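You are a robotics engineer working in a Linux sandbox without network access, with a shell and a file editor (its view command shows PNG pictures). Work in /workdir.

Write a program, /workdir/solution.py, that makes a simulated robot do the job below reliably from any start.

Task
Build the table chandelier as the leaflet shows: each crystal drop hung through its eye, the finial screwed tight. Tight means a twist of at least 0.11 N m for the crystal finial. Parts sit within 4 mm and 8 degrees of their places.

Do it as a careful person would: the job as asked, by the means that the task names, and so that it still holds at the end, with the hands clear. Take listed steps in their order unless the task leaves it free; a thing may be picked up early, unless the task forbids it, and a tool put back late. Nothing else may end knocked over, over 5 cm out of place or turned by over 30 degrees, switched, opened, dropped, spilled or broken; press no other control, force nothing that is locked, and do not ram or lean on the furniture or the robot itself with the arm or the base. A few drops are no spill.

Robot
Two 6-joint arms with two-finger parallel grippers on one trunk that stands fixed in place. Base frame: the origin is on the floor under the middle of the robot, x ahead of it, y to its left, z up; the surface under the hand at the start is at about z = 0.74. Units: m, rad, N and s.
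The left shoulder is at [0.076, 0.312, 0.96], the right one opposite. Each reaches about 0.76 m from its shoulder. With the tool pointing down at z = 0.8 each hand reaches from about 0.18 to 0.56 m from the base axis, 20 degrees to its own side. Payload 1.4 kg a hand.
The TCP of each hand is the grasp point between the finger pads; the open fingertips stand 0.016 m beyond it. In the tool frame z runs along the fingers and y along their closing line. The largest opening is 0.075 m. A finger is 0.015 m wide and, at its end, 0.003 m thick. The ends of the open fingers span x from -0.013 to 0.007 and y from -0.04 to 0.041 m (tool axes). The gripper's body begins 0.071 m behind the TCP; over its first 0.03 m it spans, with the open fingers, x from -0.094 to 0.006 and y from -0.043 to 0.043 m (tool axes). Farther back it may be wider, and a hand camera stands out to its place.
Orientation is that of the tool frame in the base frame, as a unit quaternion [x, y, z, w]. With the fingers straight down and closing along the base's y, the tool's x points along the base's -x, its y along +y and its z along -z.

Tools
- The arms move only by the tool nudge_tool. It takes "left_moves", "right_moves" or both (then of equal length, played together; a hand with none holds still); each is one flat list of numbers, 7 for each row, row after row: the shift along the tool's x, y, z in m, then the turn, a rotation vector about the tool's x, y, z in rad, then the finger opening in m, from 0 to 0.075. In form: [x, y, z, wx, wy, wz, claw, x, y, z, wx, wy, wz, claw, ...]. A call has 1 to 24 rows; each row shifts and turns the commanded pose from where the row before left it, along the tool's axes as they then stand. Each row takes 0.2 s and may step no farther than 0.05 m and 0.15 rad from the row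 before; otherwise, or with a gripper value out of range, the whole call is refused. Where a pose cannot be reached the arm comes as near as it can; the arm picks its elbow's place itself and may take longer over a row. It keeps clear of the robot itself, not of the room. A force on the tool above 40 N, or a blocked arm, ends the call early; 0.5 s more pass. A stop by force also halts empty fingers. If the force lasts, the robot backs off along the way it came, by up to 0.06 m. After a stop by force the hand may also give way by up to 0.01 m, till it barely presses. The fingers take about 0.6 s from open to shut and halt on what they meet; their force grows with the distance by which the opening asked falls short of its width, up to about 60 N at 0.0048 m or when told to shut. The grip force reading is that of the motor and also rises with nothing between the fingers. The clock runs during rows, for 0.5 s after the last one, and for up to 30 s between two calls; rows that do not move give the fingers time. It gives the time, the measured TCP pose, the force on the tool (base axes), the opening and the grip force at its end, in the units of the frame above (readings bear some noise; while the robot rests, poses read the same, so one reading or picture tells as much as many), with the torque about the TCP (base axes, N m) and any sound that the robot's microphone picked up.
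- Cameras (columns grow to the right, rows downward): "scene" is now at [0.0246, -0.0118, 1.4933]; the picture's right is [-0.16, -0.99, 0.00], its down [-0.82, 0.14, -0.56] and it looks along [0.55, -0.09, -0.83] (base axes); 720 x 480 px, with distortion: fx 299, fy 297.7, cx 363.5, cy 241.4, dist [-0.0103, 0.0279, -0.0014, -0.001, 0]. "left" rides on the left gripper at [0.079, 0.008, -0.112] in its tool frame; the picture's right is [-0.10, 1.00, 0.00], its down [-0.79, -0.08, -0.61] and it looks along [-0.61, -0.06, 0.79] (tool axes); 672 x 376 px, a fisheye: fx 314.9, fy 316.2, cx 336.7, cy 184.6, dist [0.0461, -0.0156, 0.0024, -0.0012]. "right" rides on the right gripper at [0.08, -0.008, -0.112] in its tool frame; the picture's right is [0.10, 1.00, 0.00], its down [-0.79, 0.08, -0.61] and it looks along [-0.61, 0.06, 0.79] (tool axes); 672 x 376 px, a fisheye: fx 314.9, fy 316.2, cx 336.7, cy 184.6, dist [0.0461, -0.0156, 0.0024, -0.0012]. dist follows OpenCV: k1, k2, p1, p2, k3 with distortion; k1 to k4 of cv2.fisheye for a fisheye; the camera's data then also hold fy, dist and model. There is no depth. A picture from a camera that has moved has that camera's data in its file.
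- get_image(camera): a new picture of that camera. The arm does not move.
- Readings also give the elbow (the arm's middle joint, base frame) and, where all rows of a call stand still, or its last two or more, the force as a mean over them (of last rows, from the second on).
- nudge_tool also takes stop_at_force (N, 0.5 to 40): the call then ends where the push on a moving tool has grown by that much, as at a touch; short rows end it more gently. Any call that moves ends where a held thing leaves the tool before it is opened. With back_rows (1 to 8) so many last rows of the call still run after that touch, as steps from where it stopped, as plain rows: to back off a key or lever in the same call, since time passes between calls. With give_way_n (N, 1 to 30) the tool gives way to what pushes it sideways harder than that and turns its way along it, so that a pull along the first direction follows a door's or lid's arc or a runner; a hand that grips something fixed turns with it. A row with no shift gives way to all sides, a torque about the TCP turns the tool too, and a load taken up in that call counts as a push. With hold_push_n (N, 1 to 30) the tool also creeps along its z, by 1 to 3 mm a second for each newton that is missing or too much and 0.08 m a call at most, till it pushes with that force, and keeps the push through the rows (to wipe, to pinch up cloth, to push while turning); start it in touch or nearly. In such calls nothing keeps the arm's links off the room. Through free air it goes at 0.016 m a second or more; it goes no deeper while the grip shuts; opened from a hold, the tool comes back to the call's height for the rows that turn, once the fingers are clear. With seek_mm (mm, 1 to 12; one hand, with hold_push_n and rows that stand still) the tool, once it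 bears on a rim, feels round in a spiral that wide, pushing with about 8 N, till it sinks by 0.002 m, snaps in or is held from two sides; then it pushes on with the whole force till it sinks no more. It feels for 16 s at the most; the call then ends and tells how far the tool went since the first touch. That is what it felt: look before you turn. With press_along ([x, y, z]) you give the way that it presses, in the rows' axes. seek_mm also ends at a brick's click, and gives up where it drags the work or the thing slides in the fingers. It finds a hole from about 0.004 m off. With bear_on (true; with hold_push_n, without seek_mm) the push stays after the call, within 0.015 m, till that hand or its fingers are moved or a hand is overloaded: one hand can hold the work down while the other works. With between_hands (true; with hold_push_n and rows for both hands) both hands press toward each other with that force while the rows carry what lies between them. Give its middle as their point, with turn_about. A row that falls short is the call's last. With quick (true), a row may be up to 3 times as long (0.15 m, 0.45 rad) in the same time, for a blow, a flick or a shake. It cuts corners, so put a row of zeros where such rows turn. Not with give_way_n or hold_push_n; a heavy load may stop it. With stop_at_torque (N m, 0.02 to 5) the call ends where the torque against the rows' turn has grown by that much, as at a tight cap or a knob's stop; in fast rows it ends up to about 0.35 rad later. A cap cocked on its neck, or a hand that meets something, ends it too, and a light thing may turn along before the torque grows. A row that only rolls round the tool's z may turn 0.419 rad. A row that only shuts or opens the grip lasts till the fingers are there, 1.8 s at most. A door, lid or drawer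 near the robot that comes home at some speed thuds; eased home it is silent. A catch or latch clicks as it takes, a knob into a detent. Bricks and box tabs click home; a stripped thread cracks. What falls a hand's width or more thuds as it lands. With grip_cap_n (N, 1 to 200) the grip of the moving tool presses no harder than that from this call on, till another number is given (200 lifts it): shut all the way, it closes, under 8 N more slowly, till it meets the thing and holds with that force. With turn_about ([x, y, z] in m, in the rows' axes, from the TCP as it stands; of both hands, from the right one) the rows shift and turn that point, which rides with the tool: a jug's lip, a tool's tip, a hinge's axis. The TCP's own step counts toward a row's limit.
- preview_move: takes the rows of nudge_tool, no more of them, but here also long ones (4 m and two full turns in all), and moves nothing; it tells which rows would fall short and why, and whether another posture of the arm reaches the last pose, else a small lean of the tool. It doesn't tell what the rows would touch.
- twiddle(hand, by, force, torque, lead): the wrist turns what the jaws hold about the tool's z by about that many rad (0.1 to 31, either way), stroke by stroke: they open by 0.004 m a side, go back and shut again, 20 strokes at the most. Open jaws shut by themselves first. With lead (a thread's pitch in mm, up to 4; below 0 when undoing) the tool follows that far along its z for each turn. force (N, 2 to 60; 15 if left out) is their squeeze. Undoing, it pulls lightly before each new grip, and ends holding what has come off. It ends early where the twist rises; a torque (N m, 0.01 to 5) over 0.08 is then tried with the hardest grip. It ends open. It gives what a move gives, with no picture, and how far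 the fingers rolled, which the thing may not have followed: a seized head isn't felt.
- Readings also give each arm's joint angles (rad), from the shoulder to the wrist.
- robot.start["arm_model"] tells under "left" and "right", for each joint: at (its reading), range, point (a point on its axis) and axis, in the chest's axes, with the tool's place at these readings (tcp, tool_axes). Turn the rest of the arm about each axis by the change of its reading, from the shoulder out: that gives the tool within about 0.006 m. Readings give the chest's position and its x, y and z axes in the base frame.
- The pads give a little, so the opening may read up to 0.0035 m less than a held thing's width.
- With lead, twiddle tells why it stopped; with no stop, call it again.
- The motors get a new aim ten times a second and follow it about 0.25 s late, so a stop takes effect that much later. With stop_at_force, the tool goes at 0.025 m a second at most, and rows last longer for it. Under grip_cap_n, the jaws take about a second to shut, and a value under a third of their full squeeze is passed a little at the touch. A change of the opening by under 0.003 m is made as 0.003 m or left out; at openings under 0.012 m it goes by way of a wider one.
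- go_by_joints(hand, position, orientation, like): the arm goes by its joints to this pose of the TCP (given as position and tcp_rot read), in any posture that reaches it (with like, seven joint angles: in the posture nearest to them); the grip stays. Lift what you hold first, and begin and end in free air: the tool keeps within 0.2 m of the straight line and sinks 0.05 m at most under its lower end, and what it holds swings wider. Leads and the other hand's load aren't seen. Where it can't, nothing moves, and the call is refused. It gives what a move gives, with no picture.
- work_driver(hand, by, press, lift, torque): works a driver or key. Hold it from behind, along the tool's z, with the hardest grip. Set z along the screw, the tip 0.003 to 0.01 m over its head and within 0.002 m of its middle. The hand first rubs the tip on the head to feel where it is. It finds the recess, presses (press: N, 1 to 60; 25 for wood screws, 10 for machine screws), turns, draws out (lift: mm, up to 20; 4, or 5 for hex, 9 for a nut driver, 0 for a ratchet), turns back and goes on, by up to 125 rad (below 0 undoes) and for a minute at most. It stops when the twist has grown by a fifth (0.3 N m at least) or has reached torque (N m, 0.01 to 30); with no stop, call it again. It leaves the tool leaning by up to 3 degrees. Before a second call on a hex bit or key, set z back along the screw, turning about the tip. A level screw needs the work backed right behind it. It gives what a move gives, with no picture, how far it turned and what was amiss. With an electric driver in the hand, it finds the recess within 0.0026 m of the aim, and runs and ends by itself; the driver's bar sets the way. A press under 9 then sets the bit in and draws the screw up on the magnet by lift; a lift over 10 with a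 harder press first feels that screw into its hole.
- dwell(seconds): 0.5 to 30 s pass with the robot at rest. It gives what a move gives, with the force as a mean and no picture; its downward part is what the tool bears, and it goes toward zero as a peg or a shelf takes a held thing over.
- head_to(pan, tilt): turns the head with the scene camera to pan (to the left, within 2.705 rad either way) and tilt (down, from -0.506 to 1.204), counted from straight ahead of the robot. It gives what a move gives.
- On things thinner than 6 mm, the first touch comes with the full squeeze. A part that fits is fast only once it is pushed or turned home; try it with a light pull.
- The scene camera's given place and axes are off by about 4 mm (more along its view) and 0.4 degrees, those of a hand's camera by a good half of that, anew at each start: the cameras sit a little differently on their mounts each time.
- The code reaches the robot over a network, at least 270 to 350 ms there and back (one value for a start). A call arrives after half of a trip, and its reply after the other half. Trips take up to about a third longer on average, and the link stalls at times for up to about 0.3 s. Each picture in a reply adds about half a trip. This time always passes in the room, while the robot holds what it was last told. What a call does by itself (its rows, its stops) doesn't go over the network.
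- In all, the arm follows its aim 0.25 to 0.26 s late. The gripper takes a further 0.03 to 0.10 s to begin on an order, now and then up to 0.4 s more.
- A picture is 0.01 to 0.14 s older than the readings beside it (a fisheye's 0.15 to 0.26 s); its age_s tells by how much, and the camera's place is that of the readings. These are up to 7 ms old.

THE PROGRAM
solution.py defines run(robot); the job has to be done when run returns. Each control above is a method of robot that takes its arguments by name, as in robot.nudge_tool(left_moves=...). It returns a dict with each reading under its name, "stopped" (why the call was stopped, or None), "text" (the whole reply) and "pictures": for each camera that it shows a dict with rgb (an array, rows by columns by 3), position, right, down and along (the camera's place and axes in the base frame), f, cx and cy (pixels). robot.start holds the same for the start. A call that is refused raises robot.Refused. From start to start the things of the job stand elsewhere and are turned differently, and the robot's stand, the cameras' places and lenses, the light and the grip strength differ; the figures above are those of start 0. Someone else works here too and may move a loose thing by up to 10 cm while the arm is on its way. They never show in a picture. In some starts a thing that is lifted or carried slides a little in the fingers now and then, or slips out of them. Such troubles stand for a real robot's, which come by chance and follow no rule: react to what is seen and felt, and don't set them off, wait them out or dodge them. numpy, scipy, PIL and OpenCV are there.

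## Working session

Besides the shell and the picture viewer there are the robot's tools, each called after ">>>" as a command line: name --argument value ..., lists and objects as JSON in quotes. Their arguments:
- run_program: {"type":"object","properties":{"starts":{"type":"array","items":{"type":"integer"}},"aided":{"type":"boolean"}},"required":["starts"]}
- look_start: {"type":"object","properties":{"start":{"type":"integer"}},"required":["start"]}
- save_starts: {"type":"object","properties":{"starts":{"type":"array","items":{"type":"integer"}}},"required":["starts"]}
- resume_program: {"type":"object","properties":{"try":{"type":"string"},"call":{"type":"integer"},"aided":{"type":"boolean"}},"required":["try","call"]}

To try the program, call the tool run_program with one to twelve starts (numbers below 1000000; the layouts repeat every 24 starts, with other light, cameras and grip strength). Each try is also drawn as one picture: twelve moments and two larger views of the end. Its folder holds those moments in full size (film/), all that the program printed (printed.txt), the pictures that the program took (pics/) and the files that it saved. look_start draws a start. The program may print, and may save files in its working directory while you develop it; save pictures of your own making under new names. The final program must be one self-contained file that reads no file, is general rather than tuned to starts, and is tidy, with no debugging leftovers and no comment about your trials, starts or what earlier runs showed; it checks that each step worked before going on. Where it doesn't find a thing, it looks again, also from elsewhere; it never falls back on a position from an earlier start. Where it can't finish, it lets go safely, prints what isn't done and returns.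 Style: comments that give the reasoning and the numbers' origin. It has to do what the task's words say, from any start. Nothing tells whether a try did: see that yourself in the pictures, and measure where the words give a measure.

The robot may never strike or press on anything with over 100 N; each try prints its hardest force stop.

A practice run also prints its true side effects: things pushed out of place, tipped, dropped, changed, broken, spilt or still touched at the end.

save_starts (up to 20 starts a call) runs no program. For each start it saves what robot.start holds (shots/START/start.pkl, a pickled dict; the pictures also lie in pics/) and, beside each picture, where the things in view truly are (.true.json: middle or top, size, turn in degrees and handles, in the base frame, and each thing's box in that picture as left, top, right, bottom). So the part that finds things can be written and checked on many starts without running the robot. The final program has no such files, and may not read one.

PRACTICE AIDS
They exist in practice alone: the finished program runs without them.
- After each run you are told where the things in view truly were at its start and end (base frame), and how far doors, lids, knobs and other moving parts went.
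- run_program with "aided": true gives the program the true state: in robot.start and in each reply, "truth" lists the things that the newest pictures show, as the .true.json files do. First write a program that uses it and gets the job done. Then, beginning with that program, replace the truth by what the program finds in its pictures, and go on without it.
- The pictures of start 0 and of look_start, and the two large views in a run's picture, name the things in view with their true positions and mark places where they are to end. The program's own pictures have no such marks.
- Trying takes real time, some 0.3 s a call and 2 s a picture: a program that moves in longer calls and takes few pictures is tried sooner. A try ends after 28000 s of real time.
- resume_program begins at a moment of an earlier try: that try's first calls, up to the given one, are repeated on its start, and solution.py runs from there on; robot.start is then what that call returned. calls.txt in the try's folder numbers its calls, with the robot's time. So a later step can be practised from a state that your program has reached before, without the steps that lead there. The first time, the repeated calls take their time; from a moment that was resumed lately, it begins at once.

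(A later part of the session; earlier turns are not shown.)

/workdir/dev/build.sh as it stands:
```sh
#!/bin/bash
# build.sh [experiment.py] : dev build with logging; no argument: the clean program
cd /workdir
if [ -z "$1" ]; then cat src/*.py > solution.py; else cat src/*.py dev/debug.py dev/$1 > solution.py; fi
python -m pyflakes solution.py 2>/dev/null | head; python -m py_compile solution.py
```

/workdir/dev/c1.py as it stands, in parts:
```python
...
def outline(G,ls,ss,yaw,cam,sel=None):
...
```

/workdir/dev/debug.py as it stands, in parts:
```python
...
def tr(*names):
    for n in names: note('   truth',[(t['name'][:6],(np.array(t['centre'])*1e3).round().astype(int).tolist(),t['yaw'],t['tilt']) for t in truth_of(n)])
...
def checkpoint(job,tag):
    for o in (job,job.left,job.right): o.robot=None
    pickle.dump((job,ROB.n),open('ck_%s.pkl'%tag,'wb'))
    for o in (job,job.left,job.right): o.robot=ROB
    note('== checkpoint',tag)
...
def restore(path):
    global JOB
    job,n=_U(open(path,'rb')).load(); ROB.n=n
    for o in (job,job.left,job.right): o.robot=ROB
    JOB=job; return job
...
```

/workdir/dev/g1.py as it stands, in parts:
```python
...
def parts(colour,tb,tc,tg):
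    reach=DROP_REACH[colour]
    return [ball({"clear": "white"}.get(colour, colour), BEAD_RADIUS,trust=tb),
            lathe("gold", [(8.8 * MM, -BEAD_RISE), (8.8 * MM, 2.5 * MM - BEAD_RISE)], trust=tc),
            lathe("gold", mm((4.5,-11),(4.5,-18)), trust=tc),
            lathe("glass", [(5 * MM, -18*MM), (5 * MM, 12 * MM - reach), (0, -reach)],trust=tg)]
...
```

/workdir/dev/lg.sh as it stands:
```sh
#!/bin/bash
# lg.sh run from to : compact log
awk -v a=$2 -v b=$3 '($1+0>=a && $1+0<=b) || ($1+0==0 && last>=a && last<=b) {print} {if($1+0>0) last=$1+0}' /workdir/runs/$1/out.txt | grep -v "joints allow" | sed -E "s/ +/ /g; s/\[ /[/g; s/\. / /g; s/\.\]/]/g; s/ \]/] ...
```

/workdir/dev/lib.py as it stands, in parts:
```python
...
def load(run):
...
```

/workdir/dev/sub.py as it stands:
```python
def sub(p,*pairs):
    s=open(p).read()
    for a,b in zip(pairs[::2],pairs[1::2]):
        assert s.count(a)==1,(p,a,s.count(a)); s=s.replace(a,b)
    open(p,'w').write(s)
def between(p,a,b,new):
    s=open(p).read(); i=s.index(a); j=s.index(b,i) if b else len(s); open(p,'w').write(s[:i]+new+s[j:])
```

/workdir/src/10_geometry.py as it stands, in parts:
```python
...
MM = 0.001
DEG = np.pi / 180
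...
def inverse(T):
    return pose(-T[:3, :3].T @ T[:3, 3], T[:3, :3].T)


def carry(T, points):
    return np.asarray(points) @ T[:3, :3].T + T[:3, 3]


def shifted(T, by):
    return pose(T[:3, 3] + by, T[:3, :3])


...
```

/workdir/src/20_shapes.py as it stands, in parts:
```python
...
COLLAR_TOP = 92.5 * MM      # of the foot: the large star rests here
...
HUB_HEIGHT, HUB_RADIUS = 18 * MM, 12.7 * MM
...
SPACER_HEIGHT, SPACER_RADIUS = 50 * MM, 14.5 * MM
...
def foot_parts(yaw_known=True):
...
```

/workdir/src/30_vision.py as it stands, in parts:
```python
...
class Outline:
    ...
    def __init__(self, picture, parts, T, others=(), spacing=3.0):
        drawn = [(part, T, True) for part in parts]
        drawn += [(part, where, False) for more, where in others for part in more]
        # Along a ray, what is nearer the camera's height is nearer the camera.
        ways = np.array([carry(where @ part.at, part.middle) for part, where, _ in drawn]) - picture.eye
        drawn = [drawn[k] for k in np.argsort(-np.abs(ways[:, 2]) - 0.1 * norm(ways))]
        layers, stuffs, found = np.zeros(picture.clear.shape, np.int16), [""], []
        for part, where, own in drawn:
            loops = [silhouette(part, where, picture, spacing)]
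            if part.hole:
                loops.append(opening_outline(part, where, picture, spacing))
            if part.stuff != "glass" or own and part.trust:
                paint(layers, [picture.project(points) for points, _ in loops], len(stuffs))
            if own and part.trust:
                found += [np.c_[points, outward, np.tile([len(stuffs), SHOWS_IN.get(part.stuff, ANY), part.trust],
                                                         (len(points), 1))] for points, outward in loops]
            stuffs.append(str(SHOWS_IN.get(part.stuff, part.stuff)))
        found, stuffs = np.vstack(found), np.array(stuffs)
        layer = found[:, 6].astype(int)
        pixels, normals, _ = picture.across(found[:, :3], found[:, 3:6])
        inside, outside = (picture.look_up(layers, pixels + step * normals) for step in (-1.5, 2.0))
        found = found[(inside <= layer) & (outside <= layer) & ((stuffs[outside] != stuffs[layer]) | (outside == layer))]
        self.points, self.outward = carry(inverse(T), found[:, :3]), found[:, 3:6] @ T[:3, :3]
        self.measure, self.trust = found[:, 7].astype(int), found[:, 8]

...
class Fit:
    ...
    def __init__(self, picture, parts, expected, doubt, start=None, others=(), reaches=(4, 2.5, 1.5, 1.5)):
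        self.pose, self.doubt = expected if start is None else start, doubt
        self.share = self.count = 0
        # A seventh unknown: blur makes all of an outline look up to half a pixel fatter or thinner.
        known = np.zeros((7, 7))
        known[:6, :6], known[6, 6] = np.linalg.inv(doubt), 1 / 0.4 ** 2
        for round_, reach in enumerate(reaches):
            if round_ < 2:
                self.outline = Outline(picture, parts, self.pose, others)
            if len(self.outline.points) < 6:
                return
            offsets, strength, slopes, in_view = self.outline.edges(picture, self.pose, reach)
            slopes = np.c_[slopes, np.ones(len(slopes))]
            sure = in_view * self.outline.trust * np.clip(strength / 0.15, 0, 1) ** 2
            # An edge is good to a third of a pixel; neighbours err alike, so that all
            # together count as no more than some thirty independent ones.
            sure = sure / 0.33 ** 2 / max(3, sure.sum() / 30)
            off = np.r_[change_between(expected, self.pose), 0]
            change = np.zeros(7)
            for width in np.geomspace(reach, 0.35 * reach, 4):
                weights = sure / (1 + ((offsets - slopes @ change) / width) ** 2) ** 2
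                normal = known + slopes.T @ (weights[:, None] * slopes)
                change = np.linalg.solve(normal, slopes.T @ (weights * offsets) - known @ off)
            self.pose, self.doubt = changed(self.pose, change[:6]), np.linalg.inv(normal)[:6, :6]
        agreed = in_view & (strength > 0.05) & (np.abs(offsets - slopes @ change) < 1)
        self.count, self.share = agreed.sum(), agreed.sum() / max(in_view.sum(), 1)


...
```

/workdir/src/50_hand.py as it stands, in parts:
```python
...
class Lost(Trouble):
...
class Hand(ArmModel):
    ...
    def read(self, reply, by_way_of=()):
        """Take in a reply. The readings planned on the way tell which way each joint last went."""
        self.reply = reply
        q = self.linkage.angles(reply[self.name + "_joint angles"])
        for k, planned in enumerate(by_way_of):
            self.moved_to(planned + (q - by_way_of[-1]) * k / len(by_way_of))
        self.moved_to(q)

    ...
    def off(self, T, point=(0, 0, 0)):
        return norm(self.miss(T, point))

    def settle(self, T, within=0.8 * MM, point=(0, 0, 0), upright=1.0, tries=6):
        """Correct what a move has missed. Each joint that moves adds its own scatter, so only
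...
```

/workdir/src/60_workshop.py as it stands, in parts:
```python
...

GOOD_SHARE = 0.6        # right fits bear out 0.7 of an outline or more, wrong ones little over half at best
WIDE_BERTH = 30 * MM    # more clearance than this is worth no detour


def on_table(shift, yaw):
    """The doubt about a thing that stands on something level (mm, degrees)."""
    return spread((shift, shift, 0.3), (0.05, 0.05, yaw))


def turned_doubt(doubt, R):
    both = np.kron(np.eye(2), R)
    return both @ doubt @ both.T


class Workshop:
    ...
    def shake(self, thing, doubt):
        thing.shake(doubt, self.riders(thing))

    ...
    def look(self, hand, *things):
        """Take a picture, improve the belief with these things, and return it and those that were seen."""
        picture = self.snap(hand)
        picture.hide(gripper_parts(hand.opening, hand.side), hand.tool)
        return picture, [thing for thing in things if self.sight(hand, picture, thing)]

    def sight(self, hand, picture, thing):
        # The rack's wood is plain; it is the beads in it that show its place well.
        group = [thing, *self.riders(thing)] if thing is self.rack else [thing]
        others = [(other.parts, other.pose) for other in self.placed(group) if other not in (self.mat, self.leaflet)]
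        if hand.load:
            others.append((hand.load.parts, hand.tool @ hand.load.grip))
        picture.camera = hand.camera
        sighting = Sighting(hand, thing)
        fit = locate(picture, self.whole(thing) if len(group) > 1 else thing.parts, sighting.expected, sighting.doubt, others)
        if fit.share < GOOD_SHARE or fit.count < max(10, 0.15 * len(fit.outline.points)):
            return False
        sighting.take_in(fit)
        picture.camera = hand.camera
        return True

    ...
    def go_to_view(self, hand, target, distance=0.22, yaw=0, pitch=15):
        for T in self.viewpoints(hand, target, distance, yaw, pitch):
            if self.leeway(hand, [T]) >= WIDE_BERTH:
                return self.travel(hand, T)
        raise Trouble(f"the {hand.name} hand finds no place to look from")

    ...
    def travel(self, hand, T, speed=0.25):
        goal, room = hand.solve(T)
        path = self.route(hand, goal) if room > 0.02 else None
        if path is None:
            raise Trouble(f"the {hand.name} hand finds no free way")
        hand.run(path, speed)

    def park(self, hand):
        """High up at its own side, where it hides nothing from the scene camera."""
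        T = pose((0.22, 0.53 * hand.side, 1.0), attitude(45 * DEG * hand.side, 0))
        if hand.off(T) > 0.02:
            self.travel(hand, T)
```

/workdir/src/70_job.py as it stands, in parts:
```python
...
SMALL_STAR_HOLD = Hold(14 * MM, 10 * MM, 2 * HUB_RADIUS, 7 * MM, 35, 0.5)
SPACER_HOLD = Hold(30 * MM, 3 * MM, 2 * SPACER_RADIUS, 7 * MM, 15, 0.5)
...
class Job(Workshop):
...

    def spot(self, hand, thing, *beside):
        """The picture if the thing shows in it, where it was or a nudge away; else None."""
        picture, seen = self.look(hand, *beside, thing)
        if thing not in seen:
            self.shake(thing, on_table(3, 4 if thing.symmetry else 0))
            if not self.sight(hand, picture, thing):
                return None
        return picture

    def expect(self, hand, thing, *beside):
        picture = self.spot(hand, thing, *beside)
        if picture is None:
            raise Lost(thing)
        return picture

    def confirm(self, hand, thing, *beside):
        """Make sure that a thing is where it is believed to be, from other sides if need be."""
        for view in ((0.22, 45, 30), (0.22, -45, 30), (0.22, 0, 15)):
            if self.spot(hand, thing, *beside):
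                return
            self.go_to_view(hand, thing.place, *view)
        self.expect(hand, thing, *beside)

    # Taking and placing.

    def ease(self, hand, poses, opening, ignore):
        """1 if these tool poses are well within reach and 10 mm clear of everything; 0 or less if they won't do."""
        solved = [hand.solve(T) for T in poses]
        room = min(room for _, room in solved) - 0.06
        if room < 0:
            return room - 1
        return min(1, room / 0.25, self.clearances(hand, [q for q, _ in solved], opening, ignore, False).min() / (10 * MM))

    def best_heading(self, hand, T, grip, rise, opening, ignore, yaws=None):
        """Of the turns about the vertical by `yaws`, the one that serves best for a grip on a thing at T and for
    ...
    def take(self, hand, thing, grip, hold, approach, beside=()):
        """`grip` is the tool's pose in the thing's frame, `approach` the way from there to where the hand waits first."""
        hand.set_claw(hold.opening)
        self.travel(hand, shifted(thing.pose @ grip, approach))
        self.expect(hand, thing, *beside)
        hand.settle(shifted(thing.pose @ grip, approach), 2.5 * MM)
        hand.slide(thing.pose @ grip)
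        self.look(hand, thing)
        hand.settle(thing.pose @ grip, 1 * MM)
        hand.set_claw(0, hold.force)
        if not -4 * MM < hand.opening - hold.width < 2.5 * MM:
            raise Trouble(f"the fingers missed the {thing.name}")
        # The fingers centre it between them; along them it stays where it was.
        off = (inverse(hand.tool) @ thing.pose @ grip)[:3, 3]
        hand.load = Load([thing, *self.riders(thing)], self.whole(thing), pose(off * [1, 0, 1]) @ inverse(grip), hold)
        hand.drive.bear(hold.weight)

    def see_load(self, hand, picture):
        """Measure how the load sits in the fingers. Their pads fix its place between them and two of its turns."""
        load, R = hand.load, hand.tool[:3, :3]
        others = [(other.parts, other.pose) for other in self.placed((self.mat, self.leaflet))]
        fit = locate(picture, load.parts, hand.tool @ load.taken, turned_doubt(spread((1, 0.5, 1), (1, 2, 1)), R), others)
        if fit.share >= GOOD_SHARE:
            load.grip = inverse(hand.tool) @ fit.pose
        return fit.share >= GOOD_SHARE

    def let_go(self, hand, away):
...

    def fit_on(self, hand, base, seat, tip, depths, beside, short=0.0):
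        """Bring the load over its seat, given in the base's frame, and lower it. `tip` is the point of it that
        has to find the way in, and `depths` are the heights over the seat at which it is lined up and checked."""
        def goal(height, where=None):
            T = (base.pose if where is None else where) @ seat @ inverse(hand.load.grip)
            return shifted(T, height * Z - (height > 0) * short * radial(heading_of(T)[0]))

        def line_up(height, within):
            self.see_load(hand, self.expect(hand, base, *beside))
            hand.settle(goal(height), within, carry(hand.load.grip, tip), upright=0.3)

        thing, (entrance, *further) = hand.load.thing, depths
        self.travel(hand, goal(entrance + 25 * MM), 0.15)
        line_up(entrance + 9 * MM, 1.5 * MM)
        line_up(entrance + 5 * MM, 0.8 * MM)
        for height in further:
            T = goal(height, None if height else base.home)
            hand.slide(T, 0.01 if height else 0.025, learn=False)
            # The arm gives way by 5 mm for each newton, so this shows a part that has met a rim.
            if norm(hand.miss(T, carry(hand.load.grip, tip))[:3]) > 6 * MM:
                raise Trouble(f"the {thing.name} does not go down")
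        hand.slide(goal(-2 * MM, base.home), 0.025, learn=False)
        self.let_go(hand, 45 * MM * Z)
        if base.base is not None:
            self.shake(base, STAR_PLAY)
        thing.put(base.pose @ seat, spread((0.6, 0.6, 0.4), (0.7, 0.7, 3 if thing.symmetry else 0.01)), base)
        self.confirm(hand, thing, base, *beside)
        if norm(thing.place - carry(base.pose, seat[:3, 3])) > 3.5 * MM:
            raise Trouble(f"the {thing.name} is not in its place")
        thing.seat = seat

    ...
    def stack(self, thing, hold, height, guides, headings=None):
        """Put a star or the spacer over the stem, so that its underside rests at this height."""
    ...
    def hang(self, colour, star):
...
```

```bash
cd /workdir; dev/lg.sh 019_start8 236 280; echo; dev/lg.sh 019_start4 286 300 | head -20; for s in 2 5 17; do grep see runs/019_start$s/out.txt | tail -4 | cut -c1-150; done
```

```text
 237 541.6 claw l (0.0294,) -> 0.0294 0.0
 238 544.5 mv l 7 at [359 26 902] [-41 18] err [0.4 -0.6 0.3] [-0.1 -0.2 -0] w 0.00
 239 544.5 see 239_left large star 0.88 114/158 sd [0.9 0.8 0.8] d [-0.1 -0.3 -0.2] [-0.1 -0.1 -0.2]
 239 544.5 see 239_left foot 0.90 82/100 sd [0.6 0.6 0.5] d [0.4 0.2 0] [0 0 0.1]
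 239 544.5 see 239_left clear drop 0.78 25/32 sd [0.7 0.7 0.6] d [-0.3 0.3 -0.2] [0 0 0]
 239 544.5 truth [('large ', [316, -37, 844], -34.0, 0)]
 239 544.5 == checkpoint clear0
 239 544.5 plan clear drop [-10 20]
 240 546.4 claw l (0.0294,) -> 0.0294 0.1
 241 550.0 mv l 10 at [555 210 884] [-10 20] err [0 1.2 2.1] [0.2 0 -0] w 0.00
 242 550.0 see 242_left rack 0.82 353/859 sd [1.1 0.9 0.8] d [0.3 -2.3 -0.5] [-0.1 0 -0.2]
 242 550.0 see 242_left clear drop 0.94 31/33 sd [0.7 0.8 0.6] d [-0.4 -0.4 -0.1] [0 0 -0]
 243 552.6 mv l 2 at [555 209 884] [-10 20] err [0.3 0.5 1.1] [0 -0.2 -0.1] w 0.00
 244 555.2 mv l 6 at [555 209 849] [-10 20] err [0.5 0.1 1.8] [-0.1 -0.3 0] w 0.00
 245 555.2 see 245_left clear drop 0.92 36/39 sd [0.7 0.8 0.8] d [-0.1 0.9 -0.2] [0 0 0.1]
 246 557.7 mv l 2 at [554 209 849] [-10 20] err [-0.6 0.1 -0.4] [0 0.2 0] w 0.00
 247 559.5 claw l (0, 45) -> 0.0162 42.2
 248 564.1 mv l 15 at [554 209 893] [-10 20] err [1 0.1 1.9] [0 -0.2 -0] w 0.15
 249 568.1 mv l 13 at [554 209 931] [-10 20] err [-0.1 -0.1 -0.5] [0 0.1 -0] w 0.15
 250 568.1 see 250_left see_load 0.70 57/108 sd [1 0.5 1] d [0 0.4 -0.1] [0.5 -2.2 0]
 250 568.1 inhand clear cr [16.5 4.3 41.1] tilt 0 believed [-0.6 0.4 10.9] tilt 2.2 open 0.0162
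 251 573.4 mv l 14 at [430 64 993] [-32 19] err [0.5 0.3 -0.8] [0 0.3 -0.1] w 0.15
 252 577.7 mv l 14 at [254 6 951] [-57 18] err [0 0 -3.3] [0.5 0.4 0.1] w 0.15
 253 577.7 see 253_left foot 0.99 78/103 sd [1 1.2 1] d [1.1 0.5 0.3] [0 -0.1 0.1]
 253 577.7 see 253_left large star 0.86 71/93 sd [0.5 0.6 0.6] d [0.3 -0.4 0.1] [0 0 -0.2]
 253 577.7 see 253_left see_load 0.72 58/102 sd [0.7 0.9 1] d [-0.1 0 0.2] [-0.3 -0.2 0]
 253 577.7 inhand clear cr [15.1 -1.3 40.9] tilt 3 believed [-0.7 0 10.7] tilt 2.6 open 0.0162
 254 580.4 mv l 3 at [254 7 935] [-57 19] err [0.9 -0.1 0.9] [-0.1 -0.1 0.2] w 0.15
 255 580.4 see 255_left foot 0.93 64/117 sd [0.7 0.8 0.7] d [-0.2 0 -0.1] [0 0 0]
 255 580.4 see 255_left large star 0.79 70/95 sd [0.5 0.5 0.6] d [-0.2 -0.2 -0.1] [0 0 0]
 255 580.4 see 255_left see_load 0.65 51/102 sd [0.7 0.9 1] d [0.3 0.2 -0.1] [-0.7 -0.2 -0]
 255 580.4 inhand clear cr [15.6 -1.6 39.7] tilt 0 believed [-0.7 0.3 10.9] tilt 0.3 open 0.0162
 256 582.9 mv l 2 at [254 7 932] [-57 19] err [0.3 0.2 -0.3] [0 0 0.1] w 0.15
 257 587.2 mv l 14 at [253 6 915] [-57 19] err [0.4 0.2 0.7] [0 0.2 -0] w 0.15
 258 592.5 mv l 19 at [253 4 858] [-55 19] err [-0.2 0.4 -0.1] [-0.1 0.2 -0.3] w 0.15
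 259 594.5 mv l 3 at [253 4 856] [-55 19] err [0.2 0.1 1.5] [-0.2 0 -0.3] w 0.15
 261 596.9 claw l (0.0294,) -> 0.0292 0.1
 262 599.7 mv l 7 at [254 4 902] [-55 20] err [1.2 0.6 0.1] [-0.1 0 -0.1] w 0.00
 263 599.7 see 263_left large star 0.88 52/105 sd [0.9 0.9 0.9] d [0.2 0.1 0.1] [0.1 0 1.4]
 263 599.7 see 263_left foot 0.96 71/131 sd [0.6 0.7 0.5] d [0 0.5 -0.1] [0.1 0 0]
 263 599.7 see 263_left clear drop 0.92 23/25 sd [0.7 0.8 0.6] d [1 0.7 0] [0 0.1 -0.1]
 263 599.7 truth [('large ', [316, -37, 844], -33.0, 0)]
 263 599.7 == checkpoint clear1
 263 599.7 plan clear drop [-6 30]
 264 601.7 claw l (0.0294,) -> 0.0292 0.0
 265 607.0 mv l 18 at [571 249 883] [-6 30] err [0 0.1 0.9] [0.5 0.1 0.1] w 0.00
 266 607.0 see 266_left rack 0.85 336/1108 sd [1.1 0.9 0.9] d [0.4 -1.8 -0.4] [-0.2 0 -0.1]
 266 607.0 see 266_left clear drop 0.91 31/34 sd [0.7 0.8 0.6] d [-0.6 -0.2 -0.3] [0 0 -0]
 267 610.3 mv l 6 at [571 249 848] [-6 30] err [0.2 -0.2 1.5] [0.2 -0.2 -0.1] w 0.00
 268 610.3 see 268_left clear drop 0.90 35/39 sd [0.7 0.7 0.8] d [0 0.1 0.1] [0 0 0]
 269 612.8 claw l (0, 45) -> 0.0162 41.7
 270 617.3 mv l 15 at [571 249 894] [-6 30] err [1.4 -0.2 0.4] [0 -0.1 0] w 0.15
 271 621.4 mv l 13 at [571 249 932] [-6 30] err [0.6 -0.9 -0.1] [0 0 -0] w 0.15
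 272 621.4 see 272_left see_load 0.73 69/119 sd [1 0.5 1] d [0.2 0.1 0.2] [-0.3 -0.4 -0]
 272 621.4 inhand clear cr [24.1 4.8 38.8] tilt 0 believed [0.6 0.2 12.1] tilt 0.6 open 0.0162
 273 626.3 mv l 13 at [517 81 963] [-26 30] err [-0.4 -1.9 -0.3] [-0.3 0.2 -0.2] w 0.15
 274 630.3 mv l 13 at [379 -78 951] [-50 29] err [-0.9 -0.8 -0.3] [-0.4 0.5 -0.2] w 0.15
 275 630.3 see 275_left foot 0.82 14/320 sd [1.1 1.1 0.8] d [0 0.7 -0.3] [0.1 0 0]
 275 630.3 see 275_left large star 0.94 34/375 sd [1 1 0.9] d [0 0.1 -0.1] [0 0 0]
 275 630.3 see 275_left large star 0.94 34/369 sd [3.1 3.1 0.9] d [0 0 -0.1] [0 0 0]
Traceback (most recent call last):
 File "solution.py", line 1633, in run
 try: experiment(ROB)
 ~~~~~~~~~~^^^^^
 File "solution.py", line 1658, in experiment
 for k in range(4): j.hang(c,j.large_star); tr('large'); checkpoint(j,c+str(k))
 ~~~~~~^^^^^^^^^^^^^^^^
 File "solution.py", line 1526, in hang
 self.fit_on(hand, star, seat, -reach * Z, [depth, depth - 11 * MM, 0], [self.foot], short=1.5 * MM)
 ~~~~~~~~~~~^^^^^^^^^^^^^^^^^^^^^^^^^^^^^^^^^^^^^^^^^^^^^^^^^^^^^^^^^^^^^^^^^^^^^^^^^^^^^^^^^^^^^^^^
 File "solution.py", line 1464, in fit_on
 line_up(entrance + 9 * MM, 1.5 * MM)
 ~~~~~~~^^^^^^^^^^^^^^^^^^^^^^^^^^^^^
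 File "solution.py", line 1459, in line_up
 self.see_load(hand, self.expect(hand, base, *beside))
 ~~~~~~~~~~~^^^^^^^^^^^^^^^^^^^^^
 File "solution.py", line 1384, in expect
 raise Lost(thing)
<run_path>.Lost: the large star is not where it was believed to be

 286 658.8 mv l 3 at [378 -118 856] [-51 30] err [0.6 0.4 2.3] [-0.3 -0.1 0] w 0.15
 288 661.1 claw l (0.0294,) -> 0.0292 0.0
 289 664.0 mv l 7 at [379 -117 903] [-51 30] err [-0.6 0.5 1.1] [-0.1 0.1 -0.1] w 0.00
 290 664.0 see 290_left large star 0.83 54/108 sd [0.9 0.9 0.9] d [0.1 -0.4 -0.5] [0 -0.1 1.5]
 290 664.0 see 290_left foot 0.91 68/98 sd [0.6 0.7 0.6] d [0.5 -0.4 0.8] [-0.1 -0.1 0.4]
 290 664.0 see 290_left clear drop 0.94 30/32 sd [0.8 0.8 0.7] d [-0.3 0.3 0] [0 0 -0]
 290 664.0 truth [('large ', [415, -59, 844], -26.0, 0)]
 290 664.0 == checkpoint clear2
 290 664.0 plan clear drop [5 50]
 291 666.0 claw l (0.0294,) -> 0.0292 0.0
 292 670.7 mv l 12 at [555 61 960] [-25 39] err [1.6 1.3 -1.4] [0.2 0 0.3] w 0.00
 293 674.8 mv l 12 at [603 352 880] [5 50] err [1.3 -2 -0.2] [0.1 0 -0] w 0.00
 294 674.8 see 294_left rack 0.81 295/1295 sd [1.1 1 1] d [0.3 0.8 0.6] [0.1 -0.1 0]
 294 674.8 see 294_left clear drop 0.53 19/36 sd [0.7 0.8 0.6] d [-0.3 0.3 -0.3] [0 0 0]
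 294 674.8 see 294_left clear drop 0.51 19/37 sd [3.1 3.1 0.7] d [-1.6 0.4 0.1] [0 0 0]
Traceback (most recent call last):
 File "solution.py", line 1633, in run
 try: experiment(ROB)
 ~~~~~~~~~~^^^^^
 File "solution.py", line 1658, in experiment
 281  631.2   see 281_left foot 0.78 14/315 sd [1.1 1.1 0.8] d [ 0.6  0.7 -0.2] [ 0.1 -0.   0.1]
```

```bash
cd /workdir; python dev/v.py 019_start8 275 255 s=1.2; cp view/a.png view/m0.png; python dev/v.py 019_start4 294 s=1.2;  cp view/a.png view/m1.png; python dev/v.py 019_start17 272 s=1.2; python - <<'E'
import cv2,numpy as np
a,b,c=[cv2.imread('/workdir/view/%s.png'%n) for n in ('m0','m1','a')]
cv2.imwrite('/workdir/view/a.png',np.vstack([a,np.hstack([b[:,:a.shape[1]//2],c[:,:a.shape[1]//2]])]))
E
```

```text
(no output)
```

View /workdir/view/a.png

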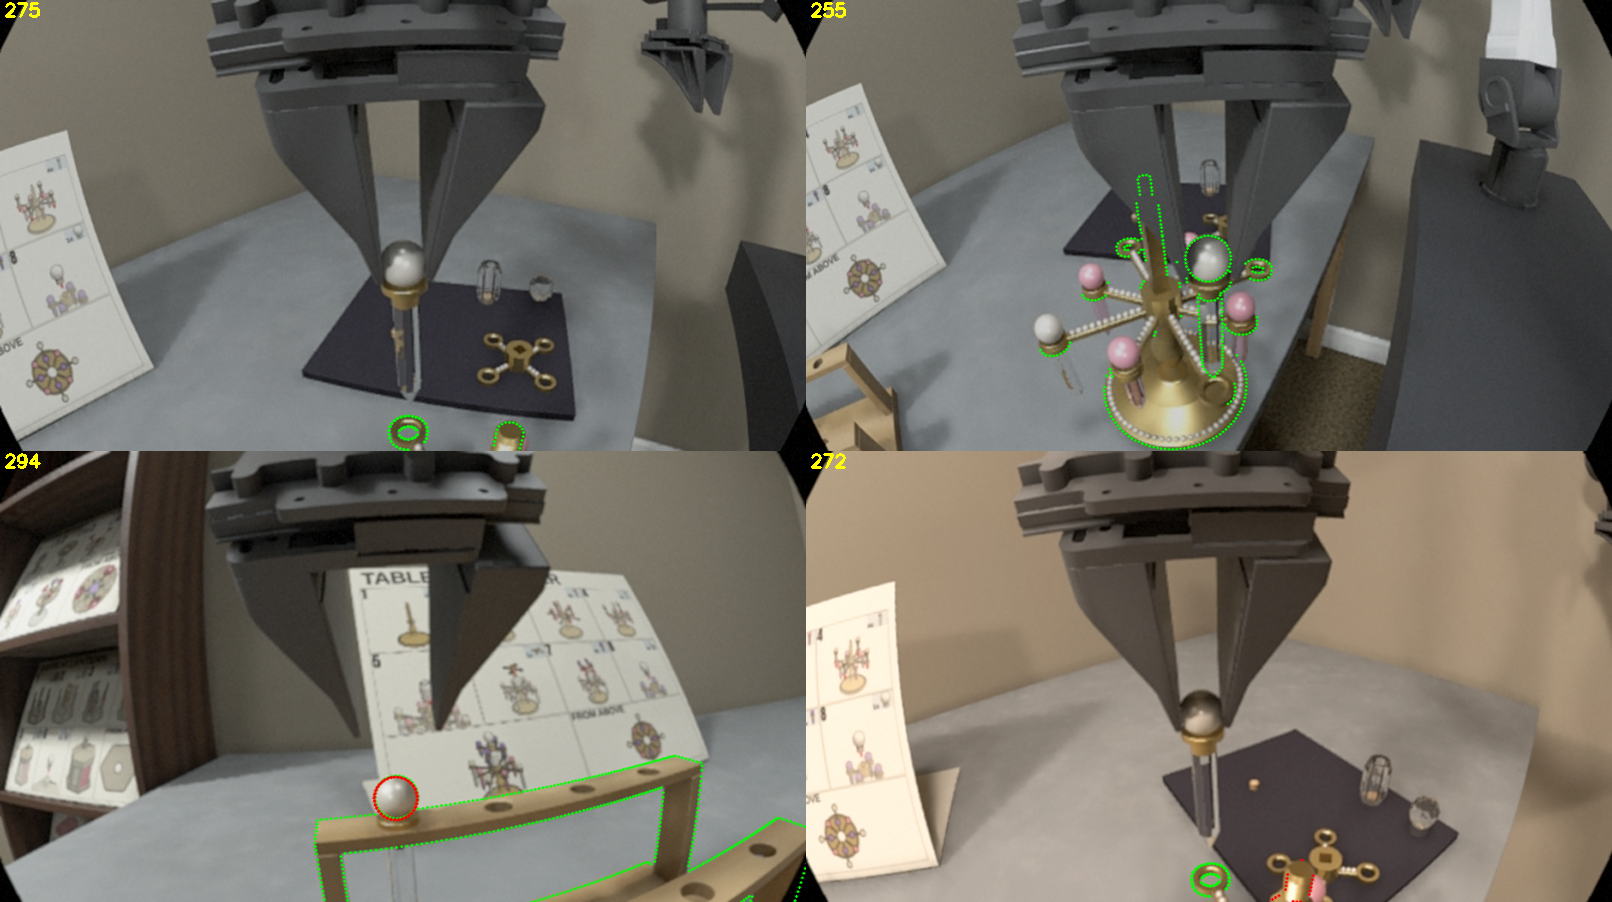

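```bash
cd /workdir; cat > /tmp/e.py <<'E'
exec(open('dev/sub.py').read())
sub('src/30_vision.py',
'''        self.share = self.count = 0
''','''        self.share = self.count = self.in_view = 0
''',
'''        self.count, self.share = agreed.sum(), agreed.sum() / max(in_view.sum(), 1)
''','''        self.count, self.in_view = agreed.sum(), in_view.sum()
        self.share = self.count / max(self.in_view, 1)
''')
sub('src/60_workshop.py',
'''GOOD_SHARE = 0.6        # right fits bear out 0.7 of an outline or more, wrong ones little over half at best
''','''GOOD_SHARE = 0.6        # right fits bear out 0.7 of an outline or more, wrong ones little over half at best
FAINT_SHARE = 0.45      # glass, and white beads before the white leaflet, show less of theirs
''',
'''def turned_doubt(''','''def good_share(parts):
    return FAINT_SHARE if parts[0].stuff in ("glass", "white") else GOOD_SHARE


def turned_doubt(''',
'''    def sight(self, hand, picture, thing):
''','''    def sight(self, hand, picture, thing):
        """True if the picture shows the thing where it may be, False if it doesn't, None if too little of it is in view."""
''',
'''        if fit.share < GOOD_SHARE or fit.count < max(10, 0.15 * len(fit.outline.points)):
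            return False
''','''        # A scrap of an outline will do where it is looked for within a few millimetres only.
        vague = np.trace(sighting.doubt[:3, :3]) > (6 * MM) ** 2
        if fit.in_view < max(16, 0.25 * len(fit.outline.points) * vague):
            return None
        if fit.share < good_share(thing.parts):
            return False
''')
between('src/70_job.py','    def spot(','    # Taking and placing','''    def spot(self, hand, thing, *beside):
        """A picture, and what `sight` says of the thing in it, where it was or a nudge away."""
        picture = self.look(hand, *beside)[0]
        seen = self.sight(hand, picture, thing)
        if seen is False:
            self.shake(thing, on_table(3, 4 if thing.symmetry else 0))
            seen = bool(self.sight(hand, picture, thing))
        return picture, seen

    def expect(self, hand, thing, *beside):
        """A picture that does not speak against the thing's being where it is believed to be."""
        picture, seen = self.spot(hand, thing, *beside)
        if seen is False:
            raise Lost(thing)
        return picture

    def confirm(self, hand, thing, *beside):
        """Make sure that a thing is where it is believed to be, from other sides if need be."""
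        for view in (None, (0.22, 45, 30), (0.22, -45, 30), (0.22, 0, 15)):
            if view:
                self.go_to_view(hand, thing.place, *view)
            if self.spot(hand, thing, *beside)[1]:
                return
        raise Lost(thing)

    def visit(self, hand, aim, thing, beside, speed=0.25):
        """Go to the pose that `aim` gives for a thing, and be sure of the thing there."""
        self.travel(hand, aim(), speed)
        self.confirm(hand, thing, *beside)
        if hand.off(aim()) > 15 * MM:
            self.travel(hand, aim(), speed)
            self.look(hand, *beside, thing)

''')
sub('src/70_job.py',
'''        self.travel(hand, shifted(thing.pose @ grip, approach))
        self.expect(hand, thing, *beside)
''','''        self.visit(hand, lambda: shifted(thing.pose @ grip, approach), thing, beside)
''',
'''        if fit.share >= GOOD_SHARE:
            load.grip = inverse(hand.tool) @ fit.pose
        return fit.share >= GOOD_SHARE
''','''        if fit.share >= good_share(load.parts):
            load.grip = inverse(hand.tool) @ fit.pose
''',
'''        def line_up(height, within):
            self.see_load(hand, self.expect(hand, base, *beside))
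            hand.settle(goal(height), within, carry(hand.load.grip, tip), upright=0.3)

        thing, (entrance, *further) = hand.load.thing, depths
        self.travel(hand, goal(entrance + 25 * MM), 0.15)
        line_up(entrance + 9 * MM, 1.5 * MM)
        line_up(entrance + 5 * MM, 0.8 * MM)
''','''        thing, (entrance, *further) = hand.load.thing, depths
        self.visit(hand, lambda: goal(entrance + 25 * MM), base, beside, 0.15)
        hand.settle(goal(entrance + 9 * MM), 1.5 * MM, carry(hand.load.grip, tip), upright=0.3)
        self.see_load(hand, self.expect(hand, base, *beside))
        hand.settle(goal(entrance + 5 * MM), 0.8 * MM, carry(hand.load.grip, tip), upright=0.3)
''')
E
python /tmp/e.py
cat > dev/x7.py <<'E'
def experiment(robot):
    import glob
    k=os.getcwd().split('_')[-1]
    tag={'start8':'clear1','start4':'clear2','start2':'clear2','start5':'clear1','start17':'clear1'}[k]
    j=restore('/workdir/runs/019_%s/ck_%s.pkl'%(k,tag))
    while any(d.base is j.rack for d in j.drops['clear']): j.hang('clear',j.large_star); tr('large')
    j.park(j.left); checkpoint(j,'d0')
    global SNAPS; SNAPS=True
    j.stack(j.spacer,SPACER_HOLD,COLLAR_TOP+HUB_HEIGHT,[j.large_star]); tr('spacer'); checkpoint(j,'d')
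    j.stack(j.small_star,SMALL_STAR_HOLD,COLLAR_TOP+HUB_HEIGHT+SPACER_HEIGHT,[j.large_star],np.arange(3)*30*DEG); tr('small'); 
    SNAPS=False
    j.park(j.right); checkpoint(j,'e')
    for k in range(4): j.hang('purple',j.small_star); tr('small'); checkpoint(j,'purple'+str(k))
    j.park(j.left); checkpoint(j,'f'); tr('purple')
E
dev/build.sh x7.py; for s in 8 4 2 5 17; do grep checkpoint runs/019_start$s/out.txt | tail -1; done
```

```text
    for k in range(4): j.hang(c,j.large_star); tr('large'); checkpoint(j,c+str(k))
    for k in range(4): j.hang(c,j.large_star); tr('large'); checkpoint(j,c+str(k))
    for k in range(4): j.hang(c,j.large_star); tr('large'); checkpoint(j,c+str(k))
    for k in range(4): j.hang(c,j.large_star); tr('large'); checkpoint(j,c+str(k))
    for k in range(4): j.hang(c,j.large_star); tr('large'); checkpoint(j,c+str(k))
```

```bash
cd /workdir; for s in 8 4 2 5 17; do grep "== checkpoint" runs/019_start$s/out.txt | tail -1; done
```

```text
 263  599.7 == checkpoint clear1
 290  664.0 == checkpoint clear2
 267  598.2 == checkpoint clear2
 260  582.7 == checkpoint clear1
 255  572.9 == checkpoint clear1
```

>>> resume_program --try "019_start8" --call 263 --aided true

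```text
start 8: the program ran to its end; ended at 811 s after 92 calls; force stops 0; side effects: cd small is still touched; picture: runs/020_start8/film.png
truly, at the start (base frame, m): chandelier foot middle [0.468, 0.005, 0.835], turned -15.0 degrees; large star middle [0.503, -0.228, 0.759], turned -26.0 degrees; crystal spacer middle [0.447, -0.343, 0.775], turned -71.0 degrees; small star middle [0.374, -0.254, 0.759], turned -26.0 degrees; clear crystal drop middle [0.589, 0.294, 0.804], turned -114.0 degrees; clear crystal drop middle [0.571, 0.253, 0.804], turned -114.0 degrees; clear crystal drop middle [0.553, 0.213, 0.804], turned -114.0 degrees; clear crystal drop middle [0.535, 0.173, 0.804], turned -114.0 degrees; pink crystal drop middle [0.521, 0.324, 0.796], turned -114.0 degrees; pink crystal drop middle [0.503, 0.284, 0.796], turned -114.0 degrees; pink crystal drop middle [0.485, 0.244, 0.796], turned -114.0 degrees; pink crystal drop middle [0.467, 0.204, 0.796], turned -114.0 degrees; purple crystal drop middle [0.452, 0.355, 0.788], turned -114.0 degrees; purple crystal drop middle [0.434, 0.315, 0.788], turned -114.0 degrees; purple crystal drop middle [0.416, 0.275, 0.788], turned -114.0 degrees; purple crystal drop middle [0.398, 0.235, 0.788], turned -114.0 degrees
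truly, at the end (base frame, m): chandelier foot middle [0.316, -0.037, 0.835], turned -34.0 degrees; large star middle [0.316, -0.037, 0.844], turned -32.0 degrees; crystal spacer middle [0.316, -0.036, 0.878], turned -19.0 degrees; small star middle [0.314, -0.038, 0.948], turned -34.0 degrees; clear crystal drop middle [0.276, -0.102, 0.816], turned -174.0 degrees; clear crystal drop middle [0.381, -0.077, 0.816], turned -156.0 degrees; clear crystal drop middle [0.251, 0.002, 0.816], turned -157.0 degrees; clear crystal drop middle [0.355, 0.027, 0.816], turned -138.0 degrees; pink crystal drop middle [0.368, -0.024, 0.824], turned -103.0 degrees; pink crystal drop middle [0.264, -0.05, 0.824], turned 177.0 degrees; pink crystal drop middle [0.329, -0.09, 0.824], turned 180.0 degrees; pink crystal drop middle [0.303, 0.015, 0.824], turned -167.0 degrees; purple crystal drop middle [0.452, 0.355, 0.788], turned -114.0 degrees; purple crystal drop middle [0.434, 0.315, 0.788], turned -114.0 degrees; purple crystal drop middle [0.416, 0.275, 0.788], turned -114.0 degrees; purple crystal drop middle [0.398, 0.235, 0.788], turned -114.0 degrees
END Lost('the foot is not where it was believed to be') calls 355 pics 27 t 810.0 cpu 9
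```

```bash
cd /workdir; dev/lg.sh 020_start8 308 360 | grep -v "^ File\|^ [~^]" | cut -c1-150
```

```text
 308 708.9 claw l (0.0294,) -> 0.0294 0.0
 309 711.9 mv l 7 at [277 -102 903] [-62 29] err [-0.6 -0.4 -0.5] [0 0.2 -0.2] w 0.00
 310 711.9 see 310_left large star 0.85 50/214 sd [0.8 0.9 0.8] d [0.2 0.5 -1] [0.1 0.1 1.1]
 310 711.9 see 310_left foot 0.87 75/120 sd [0.6 0.7 0.5] d [0 -0.3 0.2] [0 0 0.2]
 310 711.9 see 310_left clear drop 0.97 32/33 sd [0.8 0.8 0.7] d [-0.6 -0.4 0.4] [-0.1 0 -0.1]
 310 711.9 truth [('large ', [316, -37, 844], -32.0, 0)]
 311 718.2 mv l 16 at [437 208 994] [-17 17] err [1.1 -0.3 0.5] [0.2 -0.3 0.1] w 0.00
 312 722.9 mv l 16 at [220 530 1000] [45 0] err [-1 -0.9 0.8] [0.4 0.3 -0.1] w 0.00
 312 722.9 == checkpoint d0
 312 722.9 plan spacer [-7 20]
 313 724.5 claw r (0.043000000000000003,) -> 0.0427 0.1
 314 729.2 mv r 14 at [447 -347 828] [-7 20] err [1.3 -1 -0.6] [-0.2 -0.2 0.1] w 0.00
 315 729.2 see 315_right small star 0.84 67/183 sd [1.1 0.8 0.7] d [-0.5 0 0] [0 0.1 -0]
 315 729.2 see 315_right spacer 0.80 61/76 sd [0.6 0.5 0.6] d [-0.6 -0.8 -0.4] [0 0.1 -0.1]
 316 732.7 mv r 7 at [447 -347 782] [-7 20] err [1.2 -0.4 0] [0 -0.3 0] w 0.00
 317 732.7 see 317_right spacer 0.79 78/99 sd [0.8 0.6 0.7] d [0.6 -1.3 0.8] [0 -0.1 -0.1]
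 318 735.1 mv r 2 at [448 -347 782] [-7 20] err [-0.4 0 -0.1] [-0.1 0.1 0] w 0.00
 319 737.6 claw r (0, 15) -> 0.0284 14.6
 320 740.3 mv r 6 at [447 -347 817] [-7 20] err [1.1 0.3 2] [0 -0.3 -0] w 0.50
 321 740.3 see 321_right see_load 0.85 47/98 sd [1 0.5 1] d [-0.6 0.7 0.1] [1.2 1 0]
 321 740.3 inhand crystal [2.9 3.1 5.1] tilt 0 believed [10.9 0.6 30.2] tilt 1.1 open 0.0284
 322 745.5 mv r 14 at [425 -150 935] [22 21] err [0.9 -1 3.3] [0 -0.4 0.2] w 0.49
 323 749.6 mv r 13 at [320 -41 986] [45 21] err [0.2 -0.5 2.1] [0.5 -0.4 -0] w 0.48
 324 749.6 see 324_right large star 0.94 30/117 sd [1.1 1.1 0.9] d [0.8 0.5 0.6] [0.1 -0.1 -0]
 324 749.6 see 324_right foot 0.91 20/72 sd [0.7 0.7 0.6] d [-0.1 -0.6 -0.3] [0 0 -0.1]
 325 752.1 mv r 2 at [320 -41 970] [45 20] err [0 0.9 -1.1] [0 -0.1 0.2] w 0.48
 326 752.1 see 326_right large star 0.84 46/88 sd [0.6 0.6 0.7] d [0.3 0.6 0.5] [0 -0.1 0]
 326 752.1 see 326_right foot 0.64 18/59 sd [0.6 0.6 0.5] d [-0.1 0.1 -0] [0 0 -0]
 326 752.1 see 326_right see_load 0.74 39/98 sd [0.8 0.8 1] d [0.1 -0.6 -0.1] [-0.6 1.1 -0]
 326 752.1 inhand crystal [1.2 5.9 5.4] tilt 1 believed [10.7 -0.5 30.5] tilt 1.1 open 0.0284
 327 754.7 mv r 2 at [319 -40 966] [45 20] err [-1.1 1.1 0.8] [0.1 -0.1 0.2] w 0.48
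 328 756.5 mv r 2 at [319 -40 967] [45 20] err [0 0 0] [0 0 -0] w 0.48
 329 760.8 mv r 14 at [319 -41 951] [45 21] err [0.7 0.8 1.9] [0.1 -0.5 -0] w 0.48
 331 765.6 mv r 14 at [319 -41 937] [45 21] err [0.4 0.3 1.5] [0.2 -0.2 -0] w 0.48
 333 771.2 mv r 18 at [319 -41 883] [45 21] err [0.4 -0.1 1] [0.1 -0.1 0] w 0.48
 335 773.8 mv r 3 at [319 -41 881] [45 21] err [0.3 0.1 2.9] [0.1 -0.1 0] w 0.48
 338 776.6 claw r (0.043000000000000003,) -> 0.0432 0.0
 339 779.5 mv r 7 at [319 -41 929] [45 21] err [1 -0.9 0.6] [0 -0.1 -0.1] w 0.00
 340 779.5 see 340_right foot 0.26 8/37 sd [1.1 1.1 0.8] d [1.2 -0.1 0.5] [0 -0.1 -0.2]
 340 779.5 see 340_right large star 0.73 46/68 sd [0.9 0.9 0.8] d [0.6 0 -0.3] [0 0 0]
 340 779.5 see 340_right spacer 0.73 49/67 sd [0.8 0.8 0.6] d [0.4 -0.1 0.1] [-0.2 0.4 -0]
 340 779.5 truth [('crysta', [316, -36, 878], -19.0, 0)]
 340 779.5 == checkpoint d
 340 779.5 plan small star [34 20]
 341 781.9 claw r (0.0394,) -> 0.0402 0.0
 342 786.7 mv r 14 at [374 -260 819] [34 20] err [1.3 -0.8 -0.7] [-0.1 0.1 -0.1] w 0.00
 343 786.7 see 343_right small star 0.75 162/215 sd [1.1 0.7 0.7] d [0.2 0.4 0.6] [0.1 -0.1 -0]
 344 790.1 mv r 7 at [374 -260 774] [34 20] err [0.8 -0.1 0.1] [0 -0.1 -0] w 0.00
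 345 790.1 see 345_right small star 0.69 141/243 sd [0.9 0.6 0.6] d [-1 -0.1 -0.3] [0 0.1 -0]
 346 792.6 mv r 2 at [374 -260 774] [34 20] err [0.1 0 0] [0 0 -0] w 0.00
 347 794.6 claw r (0, 35) -> 0.0257 31.2
 348 797.3 mv r 6 at [374 -260 809] [34 20] err [1.5 -0.3 1.2] [-0.1 0 0.1] w 0.50
 349 797.3 see 349_right see_load 0.82 160/242 sd [0.9 0.7 1] d [-0.1 -0.2 -0.1] [0.3 -0.5 0.2]
 349 797.3 inhand small st [2.4 4.4 14.1] tilt 0 believed [5.1 -0.1 23.3] tilt 0.4 open 0.0257
 350 801.9 mv r 11 at [376 -139 935] [30 18] err [-0.3 0.2 -2.6] [-0.2 0.3 -0] w 0.51
 351 805.6 mv r 11 at [317 -42 977] [27 19] err [0.2 -0.8 1.2] [0.1 -0.3 0.2] w 0.50
 352 805.6 see 352_right large star 0.81 30/54 sd [1 1 0.8] d [0.1 0.8 0.4] [0.1 -0.1 0.1]
 352 805.6 see 352_right foot 0.57 16/31 sd [0.7 0.7 0.6] d [-0.5 -0.3 -0.4] [-0.1 0 0]
 352 805.6 see 352_right foot 0.64 18/32 sd [3.1 3.1 0.6] d [-0.8 -0.4 -0.1] [0 0 -1.3]
 353 808.1 mv r 2 at [316 -43 962] [26 19] err [-0.8 -0.8 -1.1] [-0.2 0.2 0.1] w 0.50
 354 810.0 mv r 2 at [317 -43 961] [26 20] err [-0.4 -0.4 0.4] [-0.1 0.1 -0] w 0.50
 355 810.0 see 355_right large star 0.88 35/72 sd [0.9 0.8 0.7] d [1 0.5 0.4] [0.1 -0.1 1.2]
 355 810.0 see 355_right foot 0.44 12/55 sd [0.6 0.6 0.6] d [0 -0.2 -0.1] [0 0 -0]
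 355 810.0 see 355_right foot 0.50 15/60 sd [3.1 3.1 0.6] d [1.5 0.8 0.1] [0 0 -0.2]
Traceback (most recent call last):
<run_path>.Lost: the foot is not where it was believed to be
```

```bash
cd /workdir; python dev/v.py 020_start8 326 340 352 355 s=1.6 b=130,60,560,376
```

```text
(no output)
```

View /workdir/view/a.png

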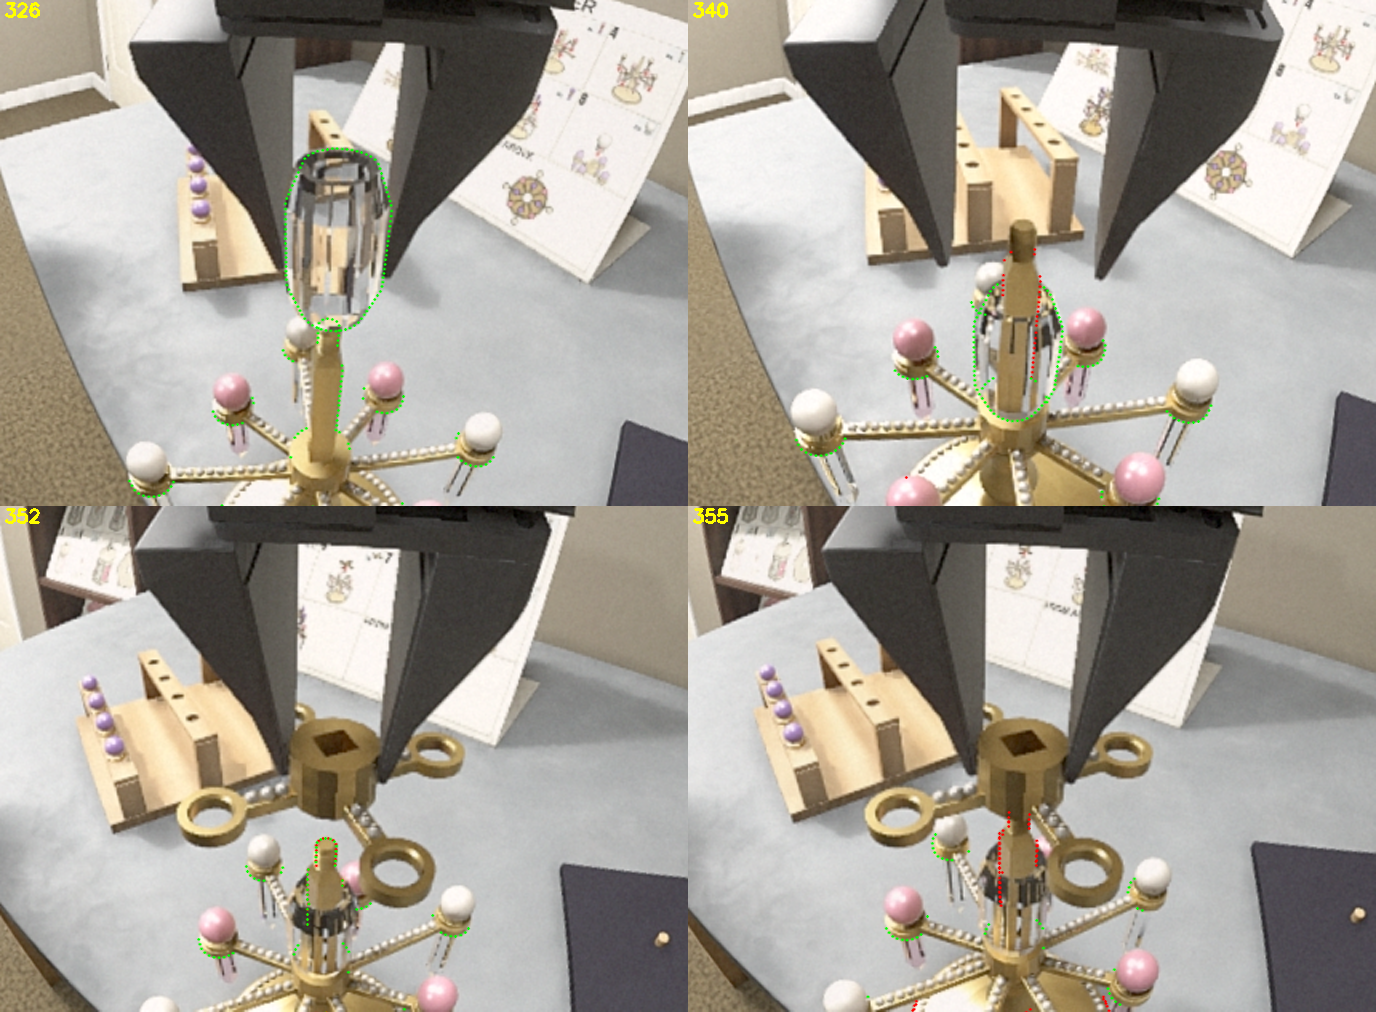

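```bash
cd /workdir; cat > /tmp/e.py <<'E'
exec(open('dev/sub.py').read())
sub('src/30_vision.py','''if part.stuff != "glass" or own and part.trust:''','''if part.stuff != "glass" or part.trust:''')
sub('src/70_job.py',
'''    def fit_on(self, hand, base, seat, tip, depths, beside, short=0.0):''','''    def fit_on(self, hand, base, seat, tip, depths, guides, short=0.0):''',
'''lambda: goal(entrance + 25 * MM), base, beside, 0.15)''','''lambda: goal(entrance + 25 * MM), guides, 0.15)''',
'''self.see_load(hand, self.expect(hand, base, *beside))''','''self.see_load(hand, self.expect(hand, *guides))''',
'''self.confirm(hand, thing, base, *beside)''','''self.confirm(hand, thing, *guides)''',
'''def visit(self, hand, aim, thing, beside, speed=0.25):
        """Go to the pose that `aim` gives for a thing, and be sure of the thing there."""
        self.travel(hand, aim(), speed)
        self.confirm(hand, thing, *beside)
''','''def visit(self, hand, aim, guides, speed=0.25):
        """Go to the pose that `aim` gives, and be sure there of the first of the things that it depends on."""
        self.travel(hand, aim(), speed)
        self.confirm(hand, *guides)
''',
'self.look(hand, *beside, thing)\n\n','self.look(hand, *guides)\n\n',
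'approach), thing, beside)','approach), [thing, *beside])',
'''[depth, depth - 11 * MM, 0], [self.foot], short''','''[depth, depth - 11 * MM, 0], [star, self.foot], short''')
E
python /tmp/e.py
cat > dev/x7.py <<'E'
def experiment(robot):
    j=restore('/workdir/runs/020_start8/ck_d.pkl')
    global SNAPS; SNAPS=True
    j.foot.parts=foot_parts(False)
    j.stack(j.small_star,SMALL_STAR_HOLD,COLLAR_TOP+HUB_HEIGHT+SPACER_HEIGHT,[j.large_star,j.foot],np.arange(3)*30*DEG); tr('small'); 
    SNAPS=False
    j.park(j.right); checkpoint(j,'e')
    for k in range(4): j.hang('purple',j.small_star); tr('small'); checkpoint(j,'purple'+str(k))
    j.park(j.left); checkpoint(j,'f'); tr('purple')
E
dev/build.sh x7.py; grep -n "" runs/020_start8/calls.txt | sed -n '338,341p' | cut -c1-100
```

```text
338:338 776.6 s nudge_tool
339:339 779.5 s nudge_tool
340:340 779.9 s get_image
341:341 781.9 s nudge_tool
```

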